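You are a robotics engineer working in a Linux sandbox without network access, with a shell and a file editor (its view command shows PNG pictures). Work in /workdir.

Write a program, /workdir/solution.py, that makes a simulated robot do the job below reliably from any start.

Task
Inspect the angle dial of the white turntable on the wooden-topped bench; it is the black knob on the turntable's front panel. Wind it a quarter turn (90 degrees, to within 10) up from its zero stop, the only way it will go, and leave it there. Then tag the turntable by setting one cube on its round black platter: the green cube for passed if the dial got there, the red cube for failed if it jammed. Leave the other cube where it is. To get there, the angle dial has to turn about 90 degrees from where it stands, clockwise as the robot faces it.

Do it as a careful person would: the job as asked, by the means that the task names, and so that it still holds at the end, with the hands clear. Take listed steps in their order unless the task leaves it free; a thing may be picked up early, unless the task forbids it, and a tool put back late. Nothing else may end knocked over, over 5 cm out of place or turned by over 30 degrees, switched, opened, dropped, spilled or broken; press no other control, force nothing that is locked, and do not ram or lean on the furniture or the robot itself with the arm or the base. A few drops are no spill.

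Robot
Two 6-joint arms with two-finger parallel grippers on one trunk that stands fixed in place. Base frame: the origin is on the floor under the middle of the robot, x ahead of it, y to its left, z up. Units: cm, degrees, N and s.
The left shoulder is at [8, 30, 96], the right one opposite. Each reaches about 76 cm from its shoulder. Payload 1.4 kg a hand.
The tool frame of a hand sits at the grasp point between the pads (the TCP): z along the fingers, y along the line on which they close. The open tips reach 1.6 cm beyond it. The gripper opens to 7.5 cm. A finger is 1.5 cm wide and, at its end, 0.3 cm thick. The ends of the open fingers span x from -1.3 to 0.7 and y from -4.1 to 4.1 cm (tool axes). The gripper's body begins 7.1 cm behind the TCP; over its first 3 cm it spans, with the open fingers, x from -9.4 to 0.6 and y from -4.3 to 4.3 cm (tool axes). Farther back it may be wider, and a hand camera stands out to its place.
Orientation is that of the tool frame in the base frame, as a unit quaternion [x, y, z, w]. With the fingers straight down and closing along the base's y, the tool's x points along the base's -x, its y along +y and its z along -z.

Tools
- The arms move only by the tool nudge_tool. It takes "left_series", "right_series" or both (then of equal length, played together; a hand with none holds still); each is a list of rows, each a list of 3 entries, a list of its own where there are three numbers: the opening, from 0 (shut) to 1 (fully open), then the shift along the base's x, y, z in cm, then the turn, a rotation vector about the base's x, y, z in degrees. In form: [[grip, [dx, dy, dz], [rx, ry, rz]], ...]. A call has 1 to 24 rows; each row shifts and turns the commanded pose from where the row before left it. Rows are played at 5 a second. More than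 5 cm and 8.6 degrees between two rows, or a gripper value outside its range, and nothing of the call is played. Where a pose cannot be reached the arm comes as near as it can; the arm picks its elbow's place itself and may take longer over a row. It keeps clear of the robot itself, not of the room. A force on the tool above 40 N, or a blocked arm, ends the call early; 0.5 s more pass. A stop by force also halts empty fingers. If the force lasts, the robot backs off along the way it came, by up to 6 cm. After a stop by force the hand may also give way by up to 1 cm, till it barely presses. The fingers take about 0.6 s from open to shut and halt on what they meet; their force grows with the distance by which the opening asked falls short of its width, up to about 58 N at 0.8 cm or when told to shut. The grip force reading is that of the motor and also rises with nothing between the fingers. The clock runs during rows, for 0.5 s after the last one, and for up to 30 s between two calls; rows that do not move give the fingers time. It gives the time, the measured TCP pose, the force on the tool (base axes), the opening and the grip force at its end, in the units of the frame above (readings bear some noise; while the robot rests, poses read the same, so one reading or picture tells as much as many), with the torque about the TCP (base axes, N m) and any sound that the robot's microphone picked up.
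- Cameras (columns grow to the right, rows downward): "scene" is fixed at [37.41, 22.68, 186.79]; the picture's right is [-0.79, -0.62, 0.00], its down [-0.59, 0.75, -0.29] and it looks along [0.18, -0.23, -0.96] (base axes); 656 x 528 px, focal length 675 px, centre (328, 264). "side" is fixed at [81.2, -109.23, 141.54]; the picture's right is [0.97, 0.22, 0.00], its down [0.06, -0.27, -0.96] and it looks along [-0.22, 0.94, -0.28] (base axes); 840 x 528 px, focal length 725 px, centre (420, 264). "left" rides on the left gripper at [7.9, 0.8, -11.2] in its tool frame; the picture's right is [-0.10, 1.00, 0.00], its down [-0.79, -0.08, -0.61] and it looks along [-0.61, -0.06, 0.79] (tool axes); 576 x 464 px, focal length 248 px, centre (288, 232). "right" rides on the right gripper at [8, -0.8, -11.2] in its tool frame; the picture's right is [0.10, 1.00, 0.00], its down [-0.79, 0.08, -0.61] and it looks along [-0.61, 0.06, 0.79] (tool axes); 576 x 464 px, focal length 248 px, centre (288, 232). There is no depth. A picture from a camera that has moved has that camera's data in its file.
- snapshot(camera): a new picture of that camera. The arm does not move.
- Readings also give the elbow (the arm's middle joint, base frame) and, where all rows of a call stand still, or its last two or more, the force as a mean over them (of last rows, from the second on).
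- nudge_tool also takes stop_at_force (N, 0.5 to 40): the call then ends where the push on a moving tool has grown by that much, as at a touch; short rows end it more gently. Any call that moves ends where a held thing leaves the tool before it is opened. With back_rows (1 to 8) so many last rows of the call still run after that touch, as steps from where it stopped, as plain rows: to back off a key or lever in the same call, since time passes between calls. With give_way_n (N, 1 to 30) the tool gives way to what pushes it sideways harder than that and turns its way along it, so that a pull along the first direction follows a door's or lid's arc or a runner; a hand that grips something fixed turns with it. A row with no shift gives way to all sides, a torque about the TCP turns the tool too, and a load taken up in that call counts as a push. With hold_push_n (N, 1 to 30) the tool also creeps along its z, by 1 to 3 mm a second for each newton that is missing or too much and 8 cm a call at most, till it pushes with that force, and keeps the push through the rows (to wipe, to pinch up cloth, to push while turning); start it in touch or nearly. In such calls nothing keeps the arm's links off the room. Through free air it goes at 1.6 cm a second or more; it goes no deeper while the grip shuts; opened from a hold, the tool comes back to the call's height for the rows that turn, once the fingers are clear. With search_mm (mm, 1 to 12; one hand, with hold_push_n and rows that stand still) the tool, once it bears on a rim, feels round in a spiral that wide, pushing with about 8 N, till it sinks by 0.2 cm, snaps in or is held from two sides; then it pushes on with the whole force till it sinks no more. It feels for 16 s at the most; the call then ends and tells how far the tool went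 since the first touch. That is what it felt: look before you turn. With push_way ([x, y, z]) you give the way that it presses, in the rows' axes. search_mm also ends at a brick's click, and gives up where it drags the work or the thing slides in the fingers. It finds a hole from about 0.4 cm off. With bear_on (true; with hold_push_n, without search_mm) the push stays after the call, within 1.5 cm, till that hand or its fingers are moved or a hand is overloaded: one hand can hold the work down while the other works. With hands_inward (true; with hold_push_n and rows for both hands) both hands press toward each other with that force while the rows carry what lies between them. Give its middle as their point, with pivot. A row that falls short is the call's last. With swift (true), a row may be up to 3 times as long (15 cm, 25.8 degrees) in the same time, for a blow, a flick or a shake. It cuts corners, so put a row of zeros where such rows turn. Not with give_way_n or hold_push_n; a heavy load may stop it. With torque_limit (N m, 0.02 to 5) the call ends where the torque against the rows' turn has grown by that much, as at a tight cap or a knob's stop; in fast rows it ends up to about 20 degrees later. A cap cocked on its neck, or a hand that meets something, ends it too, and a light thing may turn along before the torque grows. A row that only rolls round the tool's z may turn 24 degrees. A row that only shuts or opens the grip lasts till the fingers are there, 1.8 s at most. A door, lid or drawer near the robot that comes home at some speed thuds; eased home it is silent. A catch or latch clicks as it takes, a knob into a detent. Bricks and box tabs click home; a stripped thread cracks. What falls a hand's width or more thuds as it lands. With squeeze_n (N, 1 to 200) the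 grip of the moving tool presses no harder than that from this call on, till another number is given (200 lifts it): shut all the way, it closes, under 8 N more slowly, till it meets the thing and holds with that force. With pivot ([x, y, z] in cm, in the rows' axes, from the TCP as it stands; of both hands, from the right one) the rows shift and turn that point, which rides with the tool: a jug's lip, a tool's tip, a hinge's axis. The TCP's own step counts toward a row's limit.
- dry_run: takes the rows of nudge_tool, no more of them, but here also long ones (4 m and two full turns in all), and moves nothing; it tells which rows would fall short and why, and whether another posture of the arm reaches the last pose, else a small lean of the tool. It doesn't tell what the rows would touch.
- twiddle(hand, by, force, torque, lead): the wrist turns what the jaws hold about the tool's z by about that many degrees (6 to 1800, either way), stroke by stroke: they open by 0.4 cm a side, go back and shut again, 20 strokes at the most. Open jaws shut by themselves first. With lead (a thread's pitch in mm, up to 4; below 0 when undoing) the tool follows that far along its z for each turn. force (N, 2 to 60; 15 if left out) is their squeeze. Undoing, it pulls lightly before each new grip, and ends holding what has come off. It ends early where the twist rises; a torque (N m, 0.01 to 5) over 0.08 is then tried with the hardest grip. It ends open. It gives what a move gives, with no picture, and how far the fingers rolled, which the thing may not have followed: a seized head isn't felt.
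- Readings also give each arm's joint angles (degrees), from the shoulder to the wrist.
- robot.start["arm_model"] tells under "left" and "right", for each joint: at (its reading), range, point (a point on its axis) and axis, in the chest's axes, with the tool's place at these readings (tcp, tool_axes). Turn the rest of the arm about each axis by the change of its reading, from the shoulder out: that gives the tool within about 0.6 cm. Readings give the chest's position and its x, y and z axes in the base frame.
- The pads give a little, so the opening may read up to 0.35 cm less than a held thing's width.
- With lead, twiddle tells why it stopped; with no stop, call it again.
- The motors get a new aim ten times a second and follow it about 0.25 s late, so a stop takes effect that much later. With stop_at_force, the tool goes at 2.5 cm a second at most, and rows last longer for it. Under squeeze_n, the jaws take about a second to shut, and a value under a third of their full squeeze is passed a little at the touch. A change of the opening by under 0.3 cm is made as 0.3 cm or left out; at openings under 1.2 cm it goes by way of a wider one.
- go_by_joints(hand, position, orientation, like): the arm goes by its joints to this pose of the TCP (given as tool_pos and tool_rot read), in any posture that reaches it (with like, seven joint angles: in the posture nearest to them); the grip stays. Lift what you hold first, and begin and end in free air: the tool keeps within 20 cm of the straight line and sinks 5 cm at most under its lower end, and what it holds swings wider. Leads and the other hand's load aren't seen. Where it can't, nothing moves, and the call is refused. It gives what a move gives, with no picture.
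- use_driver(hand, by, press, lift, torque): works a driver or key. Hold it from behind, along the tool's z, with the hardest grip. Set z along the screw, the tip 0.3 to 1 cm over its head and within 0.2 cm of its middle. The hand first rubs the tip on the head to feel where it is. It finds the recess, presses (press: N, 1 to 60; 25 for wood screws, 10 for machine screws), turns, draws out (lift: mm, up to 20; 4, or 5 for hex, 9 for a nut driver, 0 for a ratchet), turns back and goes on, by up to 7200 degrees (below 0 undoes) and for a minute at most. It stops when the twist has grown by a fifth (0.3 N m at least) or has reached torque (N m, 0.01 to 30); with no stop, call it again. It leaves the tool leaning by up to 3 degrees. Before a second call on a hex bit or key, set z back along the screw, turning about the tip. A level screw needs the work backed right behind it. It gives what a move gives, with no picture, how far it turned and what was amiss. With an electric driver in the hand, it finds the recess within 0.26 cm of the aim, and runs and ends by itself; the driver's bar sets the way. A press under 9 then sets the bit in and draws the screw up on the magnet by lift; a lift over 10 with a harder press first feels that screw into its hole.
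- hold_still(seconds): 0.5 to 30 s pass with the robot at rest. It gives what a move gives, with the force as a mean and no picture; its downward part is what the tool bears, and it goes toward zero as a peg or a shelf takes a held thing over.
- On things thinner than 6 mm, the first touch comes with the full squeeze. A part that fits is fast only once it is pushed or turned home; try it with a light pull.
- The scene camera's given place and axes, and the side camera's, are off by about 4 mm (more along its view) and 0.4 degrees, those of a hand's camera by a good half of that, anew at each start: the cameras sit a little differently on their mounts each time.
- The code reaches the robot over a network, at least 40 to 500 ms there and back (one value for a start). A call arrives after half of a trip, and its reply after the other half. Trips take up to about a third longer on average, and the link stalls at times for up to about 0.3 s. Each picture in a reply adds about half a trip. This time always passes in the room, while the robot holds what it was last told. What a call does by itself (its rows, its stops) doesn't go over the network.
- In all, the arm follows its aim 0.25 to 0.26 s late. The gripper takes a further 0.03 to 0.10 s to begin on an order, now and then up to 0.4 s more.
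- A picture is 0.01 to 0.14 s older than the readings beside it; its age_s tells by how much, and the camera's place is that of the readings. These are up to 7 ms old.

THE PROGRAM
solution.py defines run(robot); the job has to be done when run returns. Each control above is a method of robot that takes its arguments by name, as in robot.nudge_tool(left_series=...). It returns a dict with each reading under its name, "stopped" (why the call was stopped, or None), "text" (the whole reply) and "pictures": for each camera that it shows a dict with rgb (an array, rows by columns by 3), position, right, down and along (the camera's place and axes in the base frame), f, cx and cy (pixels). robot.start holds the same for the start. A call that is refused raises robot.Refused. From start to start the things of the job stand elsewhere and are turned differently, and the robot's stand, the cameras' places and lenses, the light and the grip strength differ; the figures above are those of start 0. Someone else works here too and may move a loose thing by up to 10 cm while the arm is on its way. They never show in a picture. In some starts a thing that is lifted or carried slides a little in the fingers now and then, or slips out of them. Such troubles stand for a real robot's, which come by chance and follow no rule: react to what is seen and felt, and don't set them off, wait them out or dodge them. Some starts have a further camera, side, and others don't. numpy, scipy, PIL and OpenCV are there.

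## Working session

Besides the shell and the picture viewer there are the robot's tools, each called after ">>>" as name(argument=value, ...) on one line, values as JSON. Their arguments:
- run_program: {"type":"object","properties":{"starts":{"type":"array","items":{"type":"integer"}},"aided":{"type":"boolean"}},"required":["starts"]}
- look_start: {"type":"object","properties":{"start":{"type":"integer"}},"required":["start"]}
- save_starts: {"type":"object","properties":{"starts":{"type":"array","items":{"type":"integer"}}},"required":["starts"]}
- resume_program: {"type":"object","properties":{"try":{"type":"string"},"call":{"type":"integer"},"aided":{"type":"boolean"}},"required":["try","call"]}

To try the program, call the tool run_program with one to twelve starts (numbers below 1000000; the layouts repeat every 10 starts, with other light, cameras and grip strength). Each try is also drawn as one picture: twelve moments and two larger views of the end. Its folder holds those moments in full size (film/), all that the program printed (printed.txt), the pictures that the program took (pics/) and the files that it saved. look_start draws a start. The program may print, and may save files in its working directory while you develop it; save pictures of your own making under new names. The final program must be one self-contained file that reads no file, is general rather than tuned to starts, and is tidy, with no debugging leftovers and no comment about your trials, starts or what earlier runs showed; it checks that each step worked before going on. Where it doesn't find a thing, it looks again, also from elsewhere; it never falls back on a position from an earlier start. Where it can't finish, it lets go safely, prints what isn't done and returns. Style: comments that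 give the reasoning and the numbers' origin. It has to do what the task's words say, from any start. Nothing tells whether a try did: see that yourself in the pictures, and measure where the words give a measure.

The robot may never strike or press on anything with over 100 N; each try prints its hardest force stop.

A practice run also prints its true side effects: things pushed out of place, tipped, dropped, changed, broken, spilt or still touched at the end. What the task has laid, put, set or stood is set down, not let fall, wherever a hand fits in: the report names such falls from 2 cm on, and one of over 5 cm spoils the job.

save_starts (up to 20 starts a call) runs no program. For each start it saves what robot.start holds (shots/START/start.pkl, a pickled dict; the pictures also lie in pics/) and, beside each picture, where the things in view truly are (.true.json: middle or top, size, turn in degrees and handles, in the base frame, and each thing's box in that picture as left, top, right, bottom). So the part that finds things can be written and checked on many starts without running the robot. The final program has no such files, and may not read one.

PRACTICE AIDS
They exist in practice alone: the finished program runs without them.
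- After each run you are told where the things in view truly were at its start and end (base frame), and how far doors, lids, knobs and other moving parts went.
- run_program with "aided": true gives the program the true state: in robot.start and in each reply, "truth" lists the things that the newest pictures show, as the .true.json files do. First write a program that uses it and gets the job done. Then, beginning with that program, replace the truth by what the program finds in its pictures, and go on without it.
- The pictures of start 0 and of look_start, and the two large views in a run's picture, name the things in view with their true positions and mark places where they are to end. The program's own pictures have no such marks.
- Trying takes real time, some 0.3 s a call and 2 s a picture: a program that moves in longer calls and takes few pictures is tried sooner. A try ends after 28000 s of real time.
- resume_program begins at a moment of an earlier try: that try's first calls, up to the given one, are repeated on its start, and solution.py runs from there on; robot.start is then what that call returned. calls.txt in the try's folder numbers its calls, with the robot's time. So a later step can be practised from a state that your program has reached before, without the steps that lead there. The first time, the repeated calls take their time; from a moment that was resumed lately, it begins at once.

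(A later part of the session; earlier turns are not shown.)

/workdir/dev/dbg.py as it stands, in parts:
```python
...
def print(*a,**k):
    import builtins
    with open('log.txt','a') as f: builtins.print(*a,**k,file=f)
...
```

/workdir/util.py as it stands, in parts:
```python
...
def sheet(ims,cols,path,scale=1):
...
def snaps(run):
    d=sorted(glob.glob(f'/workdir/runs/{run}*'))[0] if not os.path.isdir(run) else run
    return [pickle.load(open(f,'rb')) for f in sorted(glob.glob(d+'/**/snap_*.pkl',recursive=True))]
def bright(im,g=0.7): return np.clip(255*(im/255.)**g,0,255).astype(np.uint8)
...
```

```bash
cd /workdir && cat dev/m4_job.py dev/m5_cube.py dev/dbg.py dev/e5.py dev/e4.py dev/lib.py
```

```text
# ---------------------------------------------------------------- the job

# Drawn back over its own base, an arm is out of the other's way and hides little of the bench.
REST = np.array([0.0, -25.0, 118.0, 70.0, 0.0, 0.0])

DIAL_ZERO = -60.0      # where the mark stands at the zero stop, from the top
DIAL_GOAL = 90.0
KNOB_GAP = 4.2         # 0.7 cm of play on either side of the knob
KNOB_SQUEEZE = 10.0
KNOB_TORQUE = 0.2


def dial_pose(table, roll, back=0.0, tilt=20.0):
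    """The hand at the knob, rolled about the knob's axis and drawn back along the fingers.

    The fingers dip by 20 degrees so that the camera under them clears the bench's edge. The
    point (-0.4, 0, 0.65) of the pads takes the head, which keeps the tips 0.6 cm off the panel.
    """
    R = turn([roll, 0, 0]) @ hand_axes(0, tilt)
    return table @ Pose(KNOB - R @ [-0.4, 0, 0.65] - back * R[:, 2], R)


# The TCP takes the cube a little short of its middle and above it. The fingertips still pass
# the middle, but the hand reaches farther and its camera hangs higher.
SHORT, RISE = 0.8, 0.7
STANDOFF = 10.0
HOVER = 3.0            # the cube comes in this far above the platter
CUBE_SQUEEZE = 30.0
PITCHES = range(12, 61, 4)

Plan = collections.namedtuple("Plan", "arm cube grasp width way place")


def clear_of(pose, by):
    """Drawn up and back, 20 degrees steeper than the fingers dip.

    Any steeper, and the cube would drop out of the hand camera's picture.
    """
    return pose.shifted(-by * pose.R @ turn([0, 20, 0]) @ UP)


def way_down(pose):
    return [clear_of(pose, by) for by in np.linspace(STANDOFF, 0, 5)]


def hand_at(middle, yaw, pitch):
    """The hand that holds a cube with its middle here."""
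    return Pose(upright(middle, yaw).out([-SHORT, 0, RISE]), hand_axes(yaw, pitch))


def grasps(cube):
    """Ways to take a cube by two upright faces: how far askew, the fingers' dip, and the pose."""
    for side, askew, pitch in itertools.product(range(4), (0, 12, -12, 24, -24), PITCHES):
        yield abs(askew), pitch, hand_at(cube.p, heading(cube.R[:, 0]) + 90 * side + askew, pitch)


def placings(table, foot):
    """Ways to set a cube on the platter: how far off its middle, the fingers' dip, and the pose."""
    middle = table.out([0, 0, PLATTER_TOP + CUBE / 2])
    ahead = unit((middle - foot) * [1, 1, 0])
    for off, aside, pitch in itertools.product(np.arange(0, 6.6, 0.5), (0, 12, -12), PITCHES):
        yield off, pitch, hand_at(middle - off * ahead, heading(ahead) + aside, pitch)


def carries(table, grasp, place):
    """Ways from the grasp to above the placing: straight up a little, on up, and across.

    The first ones rise inward, so that a cube that slips does not fall off the bench's edge.
    """
    lifted, hover = grasp.shifted(2.0 * UP), place.shifted(HOVER * UP - unit(place.R[:, 2] * [1, 1, 0]))
    inward = np.clip(EDGE_X + 9 - table.into(grasp.p)[0], 0, 5) * table.R[:, 0]
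    back = -4 * unit(grasp.R[:, 2] * [1, 1, 0])
    for shift, share in itertools.product((inward, 0, back), (0.3, 0.8)):
        top = grasp.nudged(share * np.r_[0, 0, 0, turn_between(grasp.R, place.R)]).shifted(shift)
        top.p[2] = hover.p[2]
        yield line(grasp, lifted, 0.7) + line(lifted, top, 1.5) + line(top, hover, 1.5)


def moved(old, new):
    return length(new.p - old.p) > 1.0 or abs(wrap(heading(new.R[:, 0]) - heading(old.R[:, 0]), 90)) > 6


def on_platter(table, cube):
    """Whether the cube stands on the platter with all four corners."""
    return length(table.into(cube.p)[:2]) < PLATTER_RADIUS - CUBE / np.sqrt(2)


class Job:
    def __init__(self, robot):
        self.robot = robot
        self.chest = np.array(robot.start["chest position"], float)
        self.arms = [Arm(robot, side) for side in ("left", "right")]
        self.table = None
        self.cubes, self.things = {}, []

    def blocks(self, arm):
        """What this arm must always keep clear of."""
        other = self.arms[1 - self.arms.index(arm)]
        return stand_blocks(self.chest) + other.blocks() + (fixed_blocks(self.table) if self.table else [])

    def travel(self, arm, goal):
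        """A long way, above all that may stand on the bench beside the turntable."""
        loose = [Block(self.table, (EDGE_X, 80), (-200, HOUSING[1][0]), (0, TALLEST))] if self.table else []
        arm.travel(goal, self.blocks(arm) + loose)

    def rest(self, arm):
        arm.error = np.zeros(6)
        self.travel(arm, REST)

    def fixed_view(self, camera):
        return View(self.robot.snapshot(camera=camera)["pictures"][camera])

    def find_turntable(self):
        self.table = find_turntable(View(self.robot.start["pictures"]["scene"]), self.chest[2])
        for arm in self.arms:
            self.rest(arm)
        self.table = find_turntable(self.fixed_view("scene"), self.chest[2])

    # ------------------------------------------------------------ the dial

    def sight_panel(self, arm):
        """Correct the arm's pose by the panel. Gives whether that worked, and the mark's angle."""
        view = arm.look()
        camera = locate_by_panel(view, self.table.inverse() @ view.pose)
        if camera is None:
            return False, None
        arm.found_at(self.table @ camera)
        return True, read_pointer(view, camera)

    def read_dial(self, arm, first):
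        """The mark's angle, seen from the first pose or, failing that, from others."""
        others = [(0, 4, 20), (-12, 6, 25), (12, 6, 15), (0, 9, 30), (-10, 13, 25), (10, 12, 35)]
        for roll, back, tilt in [first] + [other for other in others if other[1] >= first[1]]:
            self.must(arm.move(dial_pose(self.table, roll, back, tilt)))
            mark = self.sight_panel(arm)[1]
            if mark is not None:
                return mark
        raise Trouble("the dial's mark cannot be made out")

    @staticmethod
    def must(stopped):
        if stopped:
            raise Trouble(f"the arm met something: {stopped}")

    def stroke(self, arm, by, squeeze, torque):
        """Take the knob, turn it by that much or till it resists, let go and draw back.

        Gives the roll at which it ended, and whether the fingers had the knob.
        """
        start = dial_pose(self.table, -by / 2)
        arm.grip = KNOB_GAP / JAW_GAP
        for goal, step in ((dial_pose(self.table, -by / 2, 3.0), 1.5), (start, 0.8)):
            self.must(arm.move(goal, step))
            self.sight_panel(arm)
            self.must(arm.settle(goal))
        held = abs(arm.jaws(0, squeeze_n=squeeze) - 2 * KNOB_RADIUS) < 0.4
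        note("shut", arm)
        if held:
            rolls = np.linspace(-by / 2, by / 2, 2 + int(abs(by) / 2.0))[1:]
            arm.follow([dial_pose(self.table, roll) for roll in rolls], torque_limit=torque)
            note("turned", arm)
        arm.jaws(KNOB_GAP)
        note("opened", arm)
        across = self.table.R.T @ arm.pose.R[:, 1]
        return float(np.degrees(np.arctan2(across[2], across[1]))), held

    def wind_dial(self):
        """Wind the dial a quarter turn. Gives True if it got there and False if it jammed."""
        poses = stack([dial_pose(self.table, roll, back) for roll in (-25, 0, 25) for back in (0, 9)])

        def ease(arm):
            q = arm.chain.joints(*poses)
            other = self.arms[1 - self.arms.index(arm)]
            return min(arm.chain.slack(q).min(), 2 * arm.chain.clearance(q, arm.hand(), other.blocks()).min())

        print([ease(a) for a in self.arms])
        arm = max(self.arms, key=ease)
        self.travel(arm, dial_pose(self.table, 0, 9, 30))
        zero = self.read_dial(arm, (0, 9, 30))
        note(f"zero {zero:.1f}", arm)
        angle, stalls = 0.0, 0
        for _ in range(9):
            missing = DIAL_GOAL - angle
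            if abs(missing) < 4 or stalls == 2:
                break
            by = missing / np.ceil(abs(missing) / 50)
            roll, held = self.stroke(arm, by, KNOB_SQUEEZE, KNOB_TORQUE)
            before, angle = angle, wrap(self.read_dial(arm, (roll, 3.5, 20)) - zero)
            note(f"by {by:.1f} roll {roll:.1f} angle {angle:.1f}", arm)
            if held:
                stalls = stalls + 1 if abs(angle - before) < 3 else 0
        self.must(arm.move(dial_pose(self.table, 0, 9, 25)))
        self.rest(arm)
        return abs(DIAL_GOAL - angle) < 8

    # ------------------------------------------------------------ the cube

    def survey(self):
        """Note where the cubes and the other loose things stand. Gives the colours seen.

        What an arm hides is taken to be where it was.
        """
        view = self.fixed_view("scene")
        hidden = self.arms[0].hides(view) | self.arms[1].hides(view)
        turntable = view.outline(self.table.out(TURNTABLE))
        view.balance(turntable & ~hidden & (view.grey > np.percentile(view.grey[turntable], 60))
                     & view.outline(Block(self.table, *HOUSING).corners()))
        known, seen = hidden | turntable, []
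        for colour in ("green", "red"):
            cube = find_cube(view, self.table, colour)
            if cube:
                self.cubes[colour] = cube
                known |= view.outline(cube.out(CORNERS * (CUBE + 0.8)))
                seen.append(colour)
            elif colour in self.cubes:
                place = view.outline(self.cubes[colour].out(CORNERS * CUBE))
                if place.any() and share_of(hidden, place) < 0.1:
                    del self.cubes[colour]
        self.things = find_things(view, self.table, known) + [
            thing for thing in self.things if share_of(hidden, view.outline(thing.corners())) > 0.3]
        return seen

    def surroundings(self, arm, colour):
        others = [cube_block(cube) for name, cube in self.cubes.items() if name != colour]
        return self.blocks(arm) + self.things + others

    def plan(self, colour):
        """The easiest way to take the cube where it stands and set it on the platter."""
        cube = self.cubes[colour]
        pairs = []
        for arm in self.arms:
            blocks = self.surroundings(arm, colour)
            places = [(arm.strain(way_down(pose), JAW_GAP, blocks) + 0.5 * off ** 2, pitch, pose)
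                      for off, pitch, pose in placings(self.table, arm.chain.foot)]
            for (askew, pitch, pose), width in itertools.product(grasps(cube), (JAW_GAP, CUBE + 1.4)):
                if askew and width < JAW_GAP:
                    continue
                cost = arm.strain(way_down(pose), width, blocks) + 0.8 * askew + 3 * (JAW_GAP - width)
                # The cube tips by what the fingers' dip changes between the two; it rights itself
                # from 45 degrees, and from 24 its middle sinks by less than a centimetre.
                pairs += [(cost + other + 0.03 * (pitch - dip) ** 2 + 0.003 * (pitch - 40) ** 2, arm, pose, width, place)
                          for other, dip, place in places if cost + other < np.inf and abs(pitch - dip) <= 24]
        best = (np.inf, None)
        for cost, arm, grasp, width, place in sorted(pairs, key=lambda pair: pair[0])[:150]:
            for way in carries(self.table, grasp, place):
                if cost < best[0]:
                    strain = arm.strain(way[3:], CUBE, self.surroundings(arm, colour), grasp.inverse() @ cube)
                    best = min(best, (cost + strain, Plan(arm, cube, grasp, width, way, place)), key=lambda b: b[0])
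        if best[1] is None:
            raise Trouble(f"no arm can take the {colour} cube to the platter from where it stands")
        P=best[1]; pit=lambda q:np.degrees(np.arcsin(-q.R[2,2]))
        print(f'plan {P.arm.side} cost {best[0]:.1f} cube',self.table.into(cube.p),f'yaw {heading(self.table.R.T@P.grasp.R[:,2]):.0f} pitch {pit(P.grasp):.0f}>{pit(P.place):.0f} w {P.width} place',self.table.into(P.place.p),
              'slack',[round(P.arm.chain.slack(P.arm.chain.joints(*stack(w))).min()) for w in (way_down(P.grasp),P.way,way_down(P.place))])
        return best[1]

    def align(self, plan, colour, within):
        """Correct the arm's pose by the cube. Gives whether the cube was seen about where it should be."""
        arm = plan.arm
        view = arm.look()
        seen = sight_cube(view, colour, plan.cube, within)
        if seen is None:
            note("cube not seen", arm)
            return False
        print('    off', plan.cube.step_to(seen))
        if not arm.found_at(plan.cube @ seen.inverse() @ view.pose):
            return False
        note("aligned", arm)
        return True

    def pick(self, plan, colour):
        """Take the cube. Gives whether the fingers have it."""
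        arm = plan.arm
        self.travel(arm, clear_of(plan.grasp, STANDOFF))
        note("standoff", arm)
        self.survey()
        if colour not in self.cubes or moved(plan.cube, self.cubes[colour]):
            print("moved")
            return False
        if not self.align(plan, colour, 4.5):
            return False
        arm.grip = plan.width / JAW_GAP
        for by in (5.0, 2.5):
            self.must(arm.move(clear_of(plan.grasp, by), 1.0))
            self.align(plan, colour, 1.5)
        self.must(arm.move(plan.grasp, 0.8))
        self.align(plan, colour, 1.5)
        self.must(arm.settle(plan.grasp, 0.25))
        width = arm.jaws(0, squeeze_n=CUBE_SQUEEZE)
        note("gripped", arm)
        return abs(width - CUBE) < 0.6

    def set_down(self, plan, colour):
        arm = plan.arm
        held = arm.pose.inverse() @ plan.cube
        stopped = arm.follow(plan.way)
        note("carried", arm)
        if stopped or arm.width < CUBE - 1:
            return False
        view = arm.look()
        seen = sight_cube(view, colour, arm.pose @ held, 3.0)
        if seen:
            print('    in hand', held.step_to(arm.pose.inverse() @ seen))
            held = arm.pose.inverse() @ seen
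        cube = plan.place @ held
        spot = plan.place.p + SHORT * unit(plan.place.R[:, 2] * [1, 1, 0])
        low = cube.out(CORNERS * CUBE)[:, 2].min() - (self.table.p[2] + PLATTER_TOP)
        touch = plan.place.shifted([*(spot - cube.p)[:2], -low])
        self.must(arm.move(touch.shifted(2.5 * UP)))
        self.must(arm.move(touch.shifted(0.8 * UP), 0.5))
        stalls = 0
        for _ in range(14):
            height = arm.pose.p[2]
            self.must(arm.play([arm.aim.shifted(-0.5 * UP)]))
            stalls = stalls + 1 if height - arm.pose.p[2] < 0.17 else 0
            note(f"down {arm.pose.p[2]-touch.p[2]:.2f} stalls {stalls}", arm)
            if stalls == 3:
                break
        arm.play([arm.aim.shifted(0.8 * UP)])
        note("eased", arm)
        arm.look()
        arm.jaws(JAW_GAP)
        note("released", arm)
        arm.look()
        self.must(arm.move(clear_of(arm.pose, STANDOFF), 1.0))
        return True

    def tag(self, colour):
        for _ in range(5):
            self.survey()
            if colour not in self.cubes:
                raise Trouble(f"the {colour} cube is not to be found")
            print('cube at', self.table.into(self.cubes[colour].p))
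            if on_platter(self.table, self.cubes[colour]):
                return
            plan = self.plan(colour)
            if self.pick(plan, colour):
                self.set_down(plan, colour)
            plan.arm.jaws(JAW_GAP)
            if plan.arm.pose.p[2] < plan.grasp.p[2] + 7:
                plan.arm.move(clear_of(plan.grasp, STANDOFF))
            self.rest(plan.arm)

import pickle
np.set_printoptions(precision=2,suppress=True,linewidth=250)
_n=[0]; LAST={}
def spy(robot):
    """log every snapshot"""
    class R:
        def __init__(s): s.start=robot.start; s.Refused=robot.Refused
        def __getattr__(s,k):
            f=getattr(robot,k)
            def g(**kw):
                r=f(**kw)
                if 'truth' in r: LAST['truth']=r['truth']
                if 't' in r: LAST['r']={k:v for k,v in r.items() if k not in('pictures','text','truth')}
                if r.get('stopped'): print('   [stopped]',r['stopped'])
                extra=[k for k in r if 'sound' in k or 'heard' in k]
                if extra: print('   [sound]',[(k,r[k]) for k in extra])
                if k=='snapshot':
                    c=kw['camera']; d=dict(r['pictures'][c]); d.update(cam=c,truth=r.get('truth'),read=LAST.get('r'))
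                    pickle.dump(d,open(f'snap_{_n[0]:03d}.pkl','wb')); _n[0]+=1
                return r
            return g
    return R()
def dial_now():
    return [t['now'] for t in LAST.get('truth',[]) if t['name']=='angle dial']
def print(*a,**k):
    import builtins
    with open('log.txt','a') as f: builtins.print(*a,**k,file=f)
def note(tag,arm):
    print(f"{arm.reply['t']:6.1f} {arm.side[0]} {tag:28s}",'p',arm.pose.p,'err',arm.error,'lead',arm.read.step_to(arm.aim),'F',arm.reading('ft_force'),'w',arm.width,arm.reading('finger_force'),dial_now() if TAG[0] is None else cubes_now(arm))
TAG=[None]
def cubes_now(arm):
    c=[t for t in LAST.get('truth',[]) if t['name']=='cube']
    if not c: return ''
    t=min(c,key=lambda t:length(arm.pose.p-t['centre'])); return t['centre'],t['yaw'],t['tilt']

def run(robot):
    job=Job(spy(robot))
    job.find_turntable()
    TAG[0]=1
    job.tag('green')

def run(robot):
    job=Job(spy(robot))
    job.find_turntable()
    print('passed',job.wind_dial())
    job.fixed_view('scene')
import sys,time,glob,pickle; sys.path.insert(0,'/workdir')
from util import load,truth,tframe,json,sheet,bright,snaps,rect
exec(''.join(open(f).read() for f in sorted(glob.glob('/workdir/dev/m[0-9]_*.py'))))
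np.set_printoptions(precision=2,suppress=True,linewidth=200)
class Fake:
    def __init__(s,i): s.start=load(i)
    def snapshot(s,camera): return {'pictures':s.start['pictures']}
def note(*a): pass
def rested(job):
    for a in job.arms:
        p,R,_=a.chain.place(REST[None]); a.aim=a.read=Pose(p[0],R[0])
```

```bash
cd /workdir && ls runs | tail -30 && cat dev/t_plan.py && for r in runs/01[01]_start*; do echo == $r; grep -E "plan|aligned|not seen|gripped|carried|in hand|eased" $r/log.txt | cut -c1-230; done
```

```text
002_start0
003_start0
006_start0
006_start1
007_start2
007_start3
007_start4
007_start5
007_start6
008_start5
008_start7
008_start8
008_start9
009_start10
009_start12
009_start13
009_start15
009_start5
010_start0
010_start1
010_start2
010_start9
011_start0
011_start1
011_start3
011_start4
011_start5
011_start8
exec(open('/workdir/dev/lib.py').read())
for i in map(int,sys.argv[1:]):
    job=Job(Fake(i)); job.table=find_turntable(job.fixed_view('scene'),96.); job.survey(); rested(job)
    for c in job.cubes:
        t0=time.time(); print(i,c,end=' ')
        try: job.plan(c)
        except Trouble as e: print(e)
print(time.time()-t0)
== runs/010_start0
plan right cost 37.9 cube [-12.78 -17.02   2.5 ] yaw 20 pitch 12>12 w 6.4 place [-5.7  -2.65 11.5 ] slack [50, 29, 23]
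  11.9 r aligned                      p [ 55.   -10.48 102.45] err [ -2.6    3.15   0.3    0.27  -1.25 -34.4 ] F [-4.5 -1.6 -1.7] T [-0.02  0.08 -0.04] w 7.5 0.1 ([62.0, -11.1, 92.5], 20.0, 0)
  15.2 r cube not seen                p [ 60.34 -11.42  98.52] err [ -2.6    3.15   0.3    0.27  -1.25 -34.4 ] F [-9.3  0.1  0.2] T [ 0.02  0.03 -0.09] w 6.4 0.0 ([62.0, -11.1, 92.5], 20.0, 0)
  16.8 r cube not seen                p [ 61.08 -11.84  97.57] err [ -2.6    3.15   0.3    0.27  -1.25 -34.4 ] F [-11.    0.    5.4] T [-0.71  0.58 -0.29] w 6.4 0.0 ([62.0, -11.1, 92.5], 20.0, 0)
  19.0 r cube not seen                p [ 62.81 -11.85  97.74] err [ -2.6    3.15   0.3    0.27  -1.25 -34.4 ] F [-12.4  -3.3  13.5] T [-1.9   1.78 -0.62] w 6.4 0.1 ([62.0, -11.1, 92.5], 20.0, 0)
== runs/010_start1
plan right cost 0.0 cube [ -7.99 -22.38   2.5 ] yaw -24 pitch 40>40 w 7.5 place [-0.76 -0.26 11.5 ] slack [50, 51, 45]
  14.4 r aligned                      p [ 28.81 -57.09 101.66] err [-0.36  0.24 -0.97  1.74 -1.06  0.06] F [-1.   0.9  0.9] T [0.03 0.03 0.05] w 7.5 0.0 ([32.1, -62.2, 92.5], 111.0, 0)
  17.2 r aligned                      p [ 30.38 -59.82  98.25] err [-0.22  0.13 -0.75  2.87 -0.77  0.51] F [0.4 1.2 1.3] T [ 0.08 -0.03  0.07] w 7.5 0.0 ([32.1, -62.2, 92.5], 111.0, 0)
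  19.1 r aligned                      p [ 30.62 -60.97  95.93] err [-0.16  0.08 -0.67  3.47 -0.54  0.29] F [0.3 0.3 2. ] T [0.09 0.   0.02] w 7.5 0.1 ([32.1, -62.2, 92.5], 111.0, 0)
  21.0 r aligned                      p [ 31.07 -62.13  93.73] err [-0.12  0.06 -0.67  3.95 -0.25 -0.35] F [0.7 1.2 2.1] T [ 0.03  0.03 -0.09] w 7.5 0.0 ([32.1, -62.2, 92.5], 111.0, 0)
  23.4 r gripped                      p [ 31.04 -62.14  93.69] err [-0.12  0.06 -0.67  3.95 -0.25 -0.35] F [-0.1  0.2  2.1] T [ 0.08  0.07 -0.01] w 4.98 30.0 ([32.1, -62.2, 92.5], 111.0, 0)
  29.7 r carried                      p [ 49.28 -51.22 104.42] err [-0.12  0.06 -0.67  3.95 -0.25 -0.35] F [-4.2  1.4 -6.1] T [ 0.   -0.11 -0.08] w 4.95 30.2 ([50.2, -51.3, 103.3], 154.0, 2)
    in hand [ 0.06  0.05 -0.1  -0.3  -0.82 -0.56]
  35.3 r released                     p [ 52.81 -52.63 103.24] err [-0.12  0.06 -0.67  3.95 -0.25 -0.35] F [1.5 0.2 2.2] T [ 0.07  0.05 -0.01] w 7.47 0.0 ([53.6, -52.7, 100.8], 155.0, 0)
== runs/010_start2
plan right cost 21.0 cube [ -8.36 -18.85   2.5 ] yaw 45 pitch 36>32 w 7.5 place [-1.58 -0.85 11.5 ] slack [54, 31, 28]
  12.0 r aligned                      p [ 51.76 -20.93 101.34] err [-0.21  0.63 -0.22  0.2   0.17 -0.62] F [-1.8  0.1 -0.6] T [ 0.    0.15 -0.09] w 7.5 0.0 ([56.4, -17.9, 92.5], 159.0, 0)
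  14.4 r aligned                      p [ 54.63 -19.84  98.13] err [-0.04  0.47 -0.22 -0.13  0.42 -0.5 ] F [-0.3 -0.4  2.7] T [-0.02  0.16  0.  ] w 7.5 0.2 ([56.4, -17.9, 92.5], 159.0, 0)
  16.0 r cube not seen                p [ 55.03 -18.63  95.08] err [-0.04  0.47 -0.22 -0.13  0.42 -0.5 ] F [ 1.7 -1.2  3.1] T [0.   0.1  0.01] w 7.5 0.0 ([56.4, -17.9, 92.5], 159.0, 0)
  17.6 r cube not seen                p [ 55.68 -18.03  92.4 ] err [-0.04  0.47 -0.22 -0.13  0.42 -0.5 ] F [-1.6 -0.7  0.7] T [-0.02  0.06  0.02] w 7.5 0.1 ([56.4, -17.9, 92.5], 159.0, 0)
  22.0 r gripped                      p [ 55.9  -17.78  92.83] err [-0.04  0.47 -0.22 -0.13  0.42 -0.5 ] F [ 3.7 -0.7  1.6] T [0.01 0.09 0.06] w 4.97 26.8 ([56.8, -17.4, 92.5], 136.0, 0)
  27.2 r carried                      p [ 61.12  -0.55 104.94] err [-0.04  0.47 -0.22 -0.13  0.42 -0.5 ] F [-10.1  -6.2  -5.5] T [ 0.   -0.03  0.07] w 4.97 25.8 ([62.3, -0.4, 104.4], 119.0, 2)
    in hand [-0.32  0.03  0.53 18.93  2.42 13.55]
  35.2 r released                     p [ 63.25   0.58 101.45] err [-0.04  0.47 -0.22 -0.13  0.42 -0.5 ] F [-0.1  0.6  0. ] T [-0.01  0.01 -0.02] w 7.47 0.0 ([64.6, 0.9, 100.8], 119.0, 0)
== runs/010_start9
plan right cost 17.6 cube [-10.67 -23.43   2.5 ] yaw -37 pitch 24>12 w 7.5 place [-4.77 -2.28 11.5 ] slack [32, 31, 26]
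  12.5 r aligned                      p [ 58.9  -14.98 103.72] err [ 0.07 -0.51  0.85  0.87 -0.37 -0.47] F [-3.9 -3.6 -2. ] T [0.   0.08 0.06] w 7.5 0.1 ([64.1, -17.5, 92.5], 53.0, 0)
  15.5 r aligned                      p [ 61.02 -15.15  99.02] err [-0.31 -0.09  0.8   1.08 -1.47 -0.57] F [0.9 1.4 2.3] T [-0.06  0.05 -0.06] w 7.5 0.1 ([64.1, -17.5, 92.5], 53.0, 0)
  17.4 r aligned                      p [ 62.21 -16.52  96.11] err [-0.27 -0.02  0.85  0.83 -1.1  -1.87] F [-2.2 -0.6  1.6] T [-0.04  0.02 -0.03] w 7.5 0.1 ([64.1, -17.5, 92.5], 53.0, 0)
  19.4 r aligned                      p [ 63.27 -17.12  94.14] err [-0.3   0.01  0.87  0.37 -1.73 -2.3 ] F [-1.9 -0.4  2.4] T [-0.05  0.02 -0.05] w 7.5 0.1 ([64.1, -17.5, 92.5], 53.0, 0)
  21.8 r gripped                      p [ 63.23 -17.19  93.51] err [-0.3   0.01  0.87  0.37 -1.73 -2.3 ] F [2.2 1.4 1. ] T [-0.03  0.11 -0.03] w 4.97 29.8 ([64.2, -17.5, 92.5], 54.0, 0)
  27.3 r carried                      p [ 67.48   2.4  105.09] err [-0.3   0.01  0.87  0.37 -1.73 -2.3 ] F [-10.8  -5.4  -3.2] T [ 0.13 -0.04 -0.05] w 4.97 30.3 ([68.6, 2.7, 103.8], 105.0, 8)
    in hand [-0.08  0.13 -0.04 -0.46 -0.56 -0.75]
  36.0 r released                     p [ 70.07   3.88 102.18] err [-0.3   0.01  0.87  0.37 -1.73 -2.3 ] F [ 3.7  2.7 -0.1] T [-0.02  0.   -0.02] w 7.46 0.1 ([71.6, 5.0, 100.8], 107.0, 0)
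== runs/011_start0
plan right cost 38.5 cube [-12.78 -17.02   2.5 ] yaw 20 pitch 12>12 w 6.4 place [-6.09 -3.03 11.5 ] slack [50, 31, 32]
  10.7 r aligned                      p [ 56.04 -14.56  99.76] err [ 1.38  0.15  0.34  0.27  0.23 -1.74] lead [-0.03  0.36 -0.51 -0.19  0.5   0.38] F [-0.3  0.8 -0.8] w 7.5 0.2 ([62.0, -11.1, 92.5], 20.0, 0)
  13.1 r aligned                      p [ 58.24 -12.95  95.73] err [ 1.32  0.11  0.47  0.04  0.57 -1.61] lead [ 0.27  0.43  0.16 -0.09 -0.49  0.65] F [-4.4 -1.7  2.6] w 6.4 0.1 ([62.0, -11.1, 92.5], 20.0, 0)
  14.7 r cube not seen                p [ 60.47 -12.08  95.  ] err [ 1.32  0.11  0.47  0.04  0.57 -1.61] lead [ 0.37  0.42  0.1   0.23 -0.83  0.19] F [-4.6 -2.   2.1] w 6.4 0.1 ([62.0, -11.1, 92.5], 20.0, 0)
  16.4 r cube not seen                p [ 62.6  -11.2   93.75] err [ 1.32  0.11  0.47  0.04  0.57 -1.61] lead [ 0.33  0.28 -0.04  0.24 -0.49 -0.26] F [-7.1 -2.3  0.8] w 6.4 0.0 ([62.0, -11.1, 92.5], 20.0, 0)
  18.1 r gripped                      p [ 62.75 -11.17  93.85] err [ 1.32  0.11  0.47  0.04  0.57 -1.61] lead [ 0.18  0.25 -0.14  0.18 -0.17 -0.27] F [-3.3 -1.9  0.7] w 4.96 26.8 ([61.9, -11.0, 92.5], 21.0, 0)
  22.7 r carried                      p [ 68.73   2.53 104.3 ] err [ 1.32  0.11  0.47  0.04  0.57 -1.61] lead [ 0.35  0.3   0.48  0.66 -1.01  0.01] F [-10.9  -5.9  -3.4] w 4.96 27.0 ([67.8, 2.9, 102.1], 27.0, 2)
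    in hand [ 0.53  0.1   0.23 -0.64  0.94 -0.27]
  28.5 r eased                        p [ 70.3    3.36 103.11] err [ 1.32  0.11  0.47  0.04  0.57 -1.61] lead [-0.15 -0.08  0.26 -0.31  0.74  0.15] F [-2.3 -1.8 -1.5] w 4.96 26.7 ([69.4, 3.9, 100.8], 27.0, 1)
  29.7 r released                     p [ 70.13   3.33 102.85] err [ 1.32  0.11  0.47  0.04  0.57 -1.61] lead [ 0.02 -0.05  0.52  0.15 -0.07  0.06] F [-5.9 -2.4 -2.6] w 7.46 0.0 ([69.4, 3.9, 100.8], 28.0, 0)
== runs/011_start1
plan right cost 0.0 cube [ -7.99 -22.38   2.5 ] yaw -24 pitch 40>40 w 7.5 place [-0.76 -0.26 11.5 ] slack [50, 51, 45]
  13.6 r aligned                      p [ 28.82 -57.2  101.56] err [-0.35  0.19 -1.08  1.95 -0.81 -0.28] lead [ 0.02  0.02 -0.36  0.39  0.26 -0.75] F [-2.3  2.8 -1.8] w 7.5 0.0 ([32.1, -62.2, 92.5], 111.0, 0)
  16.3 r aligned                      p [ 30.35 -59.73  98.33] err [-0.24  0.11 -0.74  2.72 -0.74  0.42] lead [-0.14 -0.03 -0.4   0.28  0.51 -0.26] F [ 0.5 -0.4  3.5] w 7.5 0.1 ([32.1, -62.2, 92.5], 111.0, 0)
  18.0 r aligned                      p [ 30.6  -60.92  95.84] err [-0.22  0.06 -0.66  3.33 -0.61 -0.16] lead [-0.19 -0.03 -0.38  0.14  0.41 -0.19] F [-2.8  2.2  0. ] w 7.5 0.1 ([32.1, -62.2, 92.5], 111.0, 0)
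  19.9 r aligned                      p [ 31.07 -62.17  93.85] err [-0.11  0.07 -0.66  3.79 -0.31 -0.48] lead [-0.19  0.11 -0.61  0.22  0.39  0.35] F [0.6 1.3 2.3] w 7.5 0.0 ([32.1, -62.2, 92.5], 111.0, 0)
  24.9 r gripped                      p [ 30.85 -61.99  93.62] err [-0.11  0.07 -0.66  3.79 -0.31 -0.48] lead [ 0.19 -0.07  0.43 -0.44 -0.44 -0.11] F [ 0.5 -0.7  0.9] w 4.95 30.6 ([32.0, -62.3, 92.5], 111.0, 0)
  31.4 r carried                      p [ 50.94 -51.88 104.72] err [-0.11  0.07 -0.66  3.79 -0.31 -0.48] lead [ 0.38 -0.07  0.62 -0.49 -0.94  0.42] F [-5.6  2.6 -4.3] w 4.95 29.9 ([52.0, -52.2, 103.2], 153.0, 4)
    in hand [ 0.39 -0.1   0.17  0.1   0.28 -0.19]
  38.4 r eased                        p [ 52.63 -52.61 102.79] err [-0.11  0.07 -0.66  3.79 -0.31 -0.48] lead [-0.21  0.14 -0.21  0.23  0.88  0.2 ] F [-3.9  2.3 -2.3] w 4.95 30.1 ([53.8, -52.8, 101.0], 154.0, 3)
  39.8 r released                     p [ 52.45 -52.54 102.68] err [-0.11  0.07 -0.66  3.79 -0.31 -0.48] lead [-0.03  0.07 -0.1  -0.04  0.36 -0.01] F [-3.4  1.8 -1.5] w 7.47 0.2 ([53.7, -52.7, 100.8], 154.0, 0)
== runs/011_start3
plan right cost 23.3 cube [-12.7  -22.22   2.5 ] yaw -3 pitch 12>12 w 7.5 place [-4.77 -2.27 11.5 ] slack [47, 28, 28]
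  10.3 r aligned                      p [ 53.52 -16.84  96.4 ] err [ 0.73 -0.7  -2.31 -2.76  0.26  1.04] lead [-0.05  0.11 -0.54  0.02  0.14 -0.16] F [ 1.  -1.1  3.3] w 7.5 0.0 ([62.3, -16.3, 92.5], 100.0, 0)
  12.4 r aligned                      p [ 56.54 -15.89  95.12] err [ 0.74 -0.45 -2.09 -3.26  0.92  1.31] lead [ 0.39  0.03  0.09  0.47 -0.17 -0.3 ] F [-5.5 -2.1 -1.7] w 7.5 0.1 ([62.3, -16.3, 92.5], 100.0, 0)
  13.8 r aligned                      p [ 58.97 -16.42  94.19] err [ 0.64 -0.43 -2.02 -3.02  1.59  1.22] lead [ 0.41  0.14  0.17  0.58 -0.66 -0.06] F [-5.1 -1.2  1.1] w 7.5 0.0 ([62.3, -16.3, 92.5], 100.0, 0)
  15.4 r cube not seen                p [ 61.3  -16.24  92.98] err [ 0.64 -0.43 -2.02 -3.02  1.59  1.22] lead [ 0.32 -0.04  0.06  0.03 -0.16  0.33] F [-7.3 -1.9  0.8] w 7.5 0.0 ([62.3, -16.3, 92.5], 100.0, 0)
  17.4 r gripped                      p [ 61.41 -16.21  93.11] err [ 0.64 -0.43 -2.02 -3.02  1.59  1.22] lead [ 0.21 -0.07 -0.07 -0.09 -0.14 -0.06] F [-2.4 -0.6  1.2] w 4.98 26.3 ([62.5, -16.1, 92.5], 89.0, 0)
  22.8 r carried                      p [ 69.06   2.73 103.58] err [ 0.64 -0.43 -2.02 -3.02  1.59  1.22] lead [-0.    0.48  0.53  0.33 -0.73  0.52] F [-2.3 -1.2 -1.8] w 4.98 26.1 ([70.2, 2.9, 102.5], 107.0, 2)
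  29.2 r eased                        p [ 70.01   4.02 101.87] err [ 0.64 -0.43 -2.02 -3.02  1.59  1.22] lead [-0.11  0.14 -0.72 -0.9   1.29  0.66] F [-6.5 -3.5 -2.1] w 4.96 32.1 ([71.3, 4.0, 100.8], 107.0, 1)
  30.2 r released                     p [ 70.01   4.02 101.84] err [ 0.64 -0.43 -2.02 -3.02  1.59  1.22] lead [-0.11  0.14 -0.69 -0.82  1.3   0.57] F [-1.  -1.1  0.2] w 7.46 0.2 ([71.3, 4.0, 100.8], 107.0, 0)
== runs/011_start4
plan right cost 2.0 cube [ -8.3  -21.37   2.5 ] yaw 39 pitch 40>32 w 7.5 place [-1.14 -0.63 11.5 ] slack [58, 31, 35]
  12.2 r aligned                      p [ 49.56 -23.8   99.54] err [-0.97 -0.01 -1.6  -0.01  1.76  1.09] lead [ 0.44 -0.05  0.02 -0.15 -0.5   0.34] F [-4.9 -0.3 -2.2] w 7.52 0.1 ([52.0, -27.7, 92.5], -180.0, 0)
  15.1 r cube not seen                p [ 53.05 -22.32  97.  ] err [-0.97 -0.01 -1.6  -0.01  1.76  1.09] lead [ 0.32 -0.   -0.15 -0.04  0.14 -0.26] F [ 1.5 -0.6  1.5] w 7.52 0.1 ([56.4, -20.2, 92.5], 128.0, 0)
  16.8 r cube not seen                p [ 54.16 -21.57  95.1 ] err [-0.97 -0.01 -1.6  -0.01  1.76  1.09] lead [ 0.06  0.08 -0.58 -0.08  0.9  -0.36] F [-0.3 -0.3  1.5] w 7.52 0.1 ([56.4, -20.2, 92.5], 128.0, 0)
  18.7 r cube not seen                p [ 54.92 -20.81  92.49] err [-0.97 -0.01 -1.6  -0.01  1.76  1.09] lead [ 0.02  0.17 -0.56 -0.21  0.5  -0.26] F [-3.9 -1.3  2.2] w 7.52 0.1 ([56.4, -20.2, 92.5], 128.0, 0)
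  21.0 r gripped                      p [ 54.91 -20.77  92.39] err [-0.97 -0.01 -1.6  -0.01  1.76  1.09] lead [ 0.03  0.13 -0.46 -0.19  0.29 -0.19] F [-5.3 -0.3 -0.5] w 4.96 29.5 ([56.6, -20.5, 92.5], 127.0, 0)
  27.8 r carried                      p [ 61.99  -0.1  102.65] err [-0.97 -0.01 -1.6  -0.01  1.76  1.09] lead [ 0.05  0.21  0.69  0.85 -0.97 -0.24] F [8.7 4.7 3.1] w 4.96 29.8 ([64.0, -0.2, 102.1], 118.0, 6)
    in hand [ 0.06 -0.03 -0.05 -0.47 -0.84 -0.51]
  34.6 r eased                        p [ 62.95   0.52 101.56] err [-0.97 -0.01 -1.6  -0.01  1.76  1.09] lead [ 0.03  0.14 -0.29  0.05  0.51  0.13] F [-9.1 -5.3 -4.4] w 4.96 30.0 ([65.0, 0.5, 101.2], 117.0, 9)
  36.1 r released                     p [ 62.9    0.52 101.68] err [-0.97 -0.01 -1.6  -0.01  1.76  1.09] lead [ 0.08  0.14 -0.41  0.05  0.51  0.13] F [-6.7 -3.8 -3.1] w 7.48 0.0 ([65.3, 0.5, 100.8], 117.0, 0)
== runs/011_start5
plan right cost 5.7 cube [ -7.37 -19.99   2.5 ] yaw 53 pitch 56>48 w 7.5 place [-0.7  -0.38 11.5 ] slack [22, 38, 29]
  12.7 r aligned                      p [ 32.72 -53.57 102.68] err [ 0.91  0.38 -0.21 -0.02 -0.23  1.26] lead [ 0.08 -0.24  0.09  0.18 -0.46  0.46] F [ 0.8  3.  -4.5] w 7.5 0.0 ([34.2, -54.0, 92.5], -82.0, 0)
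  15.7 r aligned                      p [ 33.09 -54.34  98.49] err [ 0.9   0.44 -0.32 -0.16 -0.86  0.86] lead [ 0.08  0.14 -0.39  0.65 -0.2   0.23] F [ 2.7 -2.5  3.7] w 7.5 0.1 ([34.2, -54.0, 92.5], -82.0, 0)
  17.8 r aligned                      p [ 33.59 -54.23  95.97] err [ 0.86  0.26 -0.16 -0.15 -0.61  0.65] lead [ 0.13  0.24 -0.5   0.62  0.54  0.2 ] F [-0.3 -0.2  1.3] w 7.5 0.1 ([34.2, -54.0, 92.5], -82.0, 0)
  20.0 r aligned                      p [ 34.52 -53.67  93.17] err [ 0.97  0.26 -0.15  0.01 -0.32  0.43] lead [ 0.02  0.04 -0.39  0.16  0.64  0.25] F [-0.9  0.7  0.5] w 7.5 0.2 ([34.2, -54.0, 92.5], -82.0, 0)
  23.7 r gripped                      p [ 34.45 -53.86  93.15] err [ 0.97  0.26 -0.15  0.01 -0.32  0.43] lead [-0.14  0.03 -0.27  0.1   0.53 -0.16] F [ 1.  -0.4  0.9] w 4.95 30.3 ([34.1, -53.8, 92.5], -82.0, 0)
  29.3 r carried                      p [ 52.29 -44.39 103.97] err [ 0.97  0.26 -0.15  0.01 -0.32  0.43] lead [ 0.34 -0.01  0.33 -0.47 -0.71 -0.24] F [-6.3  1.1 -3.7] w 4.95 29.8 ([51.8, -44.9, 103.3], -107.0, 6)
    in hand [ 0.13  0.02 -0.13 -0.31  0.45 -0.37]
  37.0 r eased                        p [ 53.92 -44.88 101.77] err [ 0.97  0.26 -0.15  0.01 -0.32  0.43] lead [ 0.42  0.05  0.37 -0.27 -0.9  -0.05] F [-5.4  1.6 -4.5] w 4.95 30.0 ([53.4, -45.4, 101.1], -107.0, 7)
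  39.5 r released                     p [ 53.89 -44.92 101.77] err [ 0.97  0.26 -0.15  0.01 -0.32  0.43] lead [ 0.45  0.09  0.37 -0.3  -0.85  0.07] F [ 0.6  0.2 -0.1] w 7.45 0.0 ([53.7, -45.5, 100.8], -107.0, 0)
== runs/011_start8
plan left cost 6.2 cube [-12.53 -21.94   2.5 ] yaw -20 pitch 16>16 w 7.5 place [-3.64  1.04 11.5 ] slack [31, 28, 37]
  12.3 l aligned                      p [ 54.29 -11.77 100.17] err [ 0.03  0.31  0.59 -2.29 -0.16  0.74] lead [ 0.07 -0.33 -0.29 -0.18 -0.09  0.42] F [-4.8  5.   0.3] w 7.5 0.0 ([62.2, -16.0, 92.5], 160.0, 0)
  14.9 l aligned                      p [ 57.79 -14.2   96.37] err [-0.    0.29  0.56 -2.87 -0.41 -0.08] lead [ 0.36  0.02 -0.33  0.47  0.42 -0.16] F [-7.4  7.9 -0.9] w 7.5 0.0 ([62.2, -16.0, 92.5], 160.0, 0)
  16.5 l aligned                      p [ 60.2  -14.36  95.21] err [-0.02  0.36  0.56 -3.1  -1.02 -0.45] lead [ 0.15 -0.1  -0.66  0.7   0.45 -0.15] F [-10.9   9.6   0.1] w 7.5 0.1 ([62.2, -16.0, 92.5], 160.0, 0)
  18.3 l cube not seen                p [ 61.91 -15.5   93.49] err [-0.02  0.36  0.56 -3.1  -1.02 -0.45] lead [ 0.13  0.13 -0.73  0.72  0.67 -0.04] F [-6.7  5.5  0.6] w 7.5 0.1 ([62.2, -16.0, 92.5], 160.0, 0)
  20.4 l gripped                      p [ 61.93 -15.47  93.5 ] err [-0.02  0.36  0.56 -3.1  -1.02 -0.45] lead [ 0.11  0.1  -0.74  0.72  0.67 -0.04] F [-3.3  2.3  0.7] w 4.95 30.5 ([62.2, -16.1, 92.5], 159.0, 0)
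  27.2 l carried                      p [ 65.72  -2.12 102.23] err [-0.02  0.36  0.56 -3.1  -1.02 -0.45] lead [ 5.09  9.71  1.74  5.34 -6.95 15.81] F [-22.2  -1.4  -3.7] w 4.98 30.7 ([65.1, -3.5, 101.4], 154.0, 16)
    in hand [ 0.24 -0.15 -0.44 -1.18  3.68 -0.98]
```

```bash
cd /workdir && cat util.py | head -80; ls runs/011_start4; grep -n "share" runs/011_start4/log.txt
```

```text
import pickle, json, numpy as np, glob, os
from PIL import Image
def load(i): return pickle.load(open(f'/workdir/shots/{i}/start.pkl','rb'))
def truth(i):
    out={}
    for f in sorted(glob.glob(f'/workdir/shots/{i}/pics/*.true.json')):
        for t in json.load(open(f))['things']:
            k=t['name']+str(t.get('centre',t.get('top')))
            out.setdefault(k,t)
    return list(out.values())
def sheet(ims,cols,path,scale=1):
    w=max(i.shape[1] for i in ims);h=max(i.shape[0] for i in ims)
    rows=(len(ims)+cols-1)//cols
    S=np.zeros((rows*h,cols*w,3),np.uint8)
    for k,i in enumerate(ims):
        S[k//cols*h:k//cols*h+i.shape[0],k%cols*w:k%cols*w+i.shape[1]]=i
    im=Image.fromarray(S)
    if scale!=1: im=im.resize((int(im.width*scale),int(im.height*scale)),Image.LANCZOS)
    im.save(path)
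def snaps(run):
    d=sorted(glob.glob(f'/workdir/runs/{run}*'))[0] if not os.path.isdir(run) else run
    return [pickle.load(open(f,'rb')) for f in sorted(glob.glob(d+'/**/snap_*.pkl',recursive=True))]
def bright(im,g=0.7): return np.clip(255*(im/255.)**g,0,255).astype(np.uint8)
import cv2
from scipy.spatial.transform import Rotation as Rot
def proj(c,P):
    d=np.asarray(P,float)-c['position']; z=d@c['along']
    return np.stack([c['cx']+c['f']*(d@c['right'])/z,c['cy']+c['f']*(d@c['down'])/z],-1)
def rect(c,O,U,V,u0,u1,v0,v1,s=30,g=0.55,grid=1):
    u,v=np.meshgrid(np.arange(u0,u1,1/s),np.arange(v0,v1,1/s))
    P=O+u[...,None]*U+v[...,None]*V
    m=proj(c,P).astype(np.float32)-0.5
    im=cv2.remap(bright(c['rgb'],g),m[...,0],m[...,1],cv2.INTER_CUBIC)
    if grid:
        o=im.copy()
        for a in range(int(np.ceil(u0)),int(u1)+1,grid):
            x=int((a-u0)*s); cv2.line(o,(x,0),(x,im.shape[0]),(255,255,0) if a%5==0 else (0,255,255),1)
        for a in range(int(np.ceil(v0)),int(v1)+1,grid):
            y=int((a-v0)*s); cv2.line(o,(0,y),(im.shape[1],y),(255,255,0) if a%5==0 else (0,255,255),1)
        im=cv2.addWeighted(im,0.75,o,0.25,0)
        for a in range(int(np.ceil(u0)),int(u1)+1):
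            if a%5==0: cv2.putText(im,str(a),(int((a-u0)*s),12),0,0.45,(255,0,0))
        for a in range(int(np.ceil(v0)),int(v1)+1):
            if a%5==0: cv2.putText(im,str(a),(0,int((a-v0)*s)),0,0.45,(255,0,0))
    return im
def tframe(i):
    T={t['name']:t for t in truth(i%10)}
    X=np.array(T['angle dial']['axis']);X/=np.linalg.norm(X)
    O=np.array(T['turntable top']['top']);O[2]=90
    return O,np.column_stack([X,np.cross([0,0,1],X),[0,0,1]])
calls.txt
film
film.png
log.txt
pics
printed.txt
snap_000.pkl
snap_001.pkl
snap_002.pkl
snap_003.pkl
snap_004.pkl
snap_005.pkl
snap_006.pkl
snap_007.pkl
snap_008.pkl
snap_009.pkl
snap_010.pkl
solution.py
4:    share 0.72
7:    share 0.60
9:    share 0.60
11:    share 0.60
15:    share 0.94
```

```bash
cd /workdir && python3 -c "
from util import *
S=snaps('runs/011_start4')
print([s['cam'] for s in S])
sheet([bright(s['rgb'])[::-1,::-1] for s in S if s['cam']!='scene'][:6],3,'v/a.png')
"
```

```text
['scene', 'scene', 'scene', 'right', 'right', 'right', 'right', 'right', 'right', 'right', 'scene']
```

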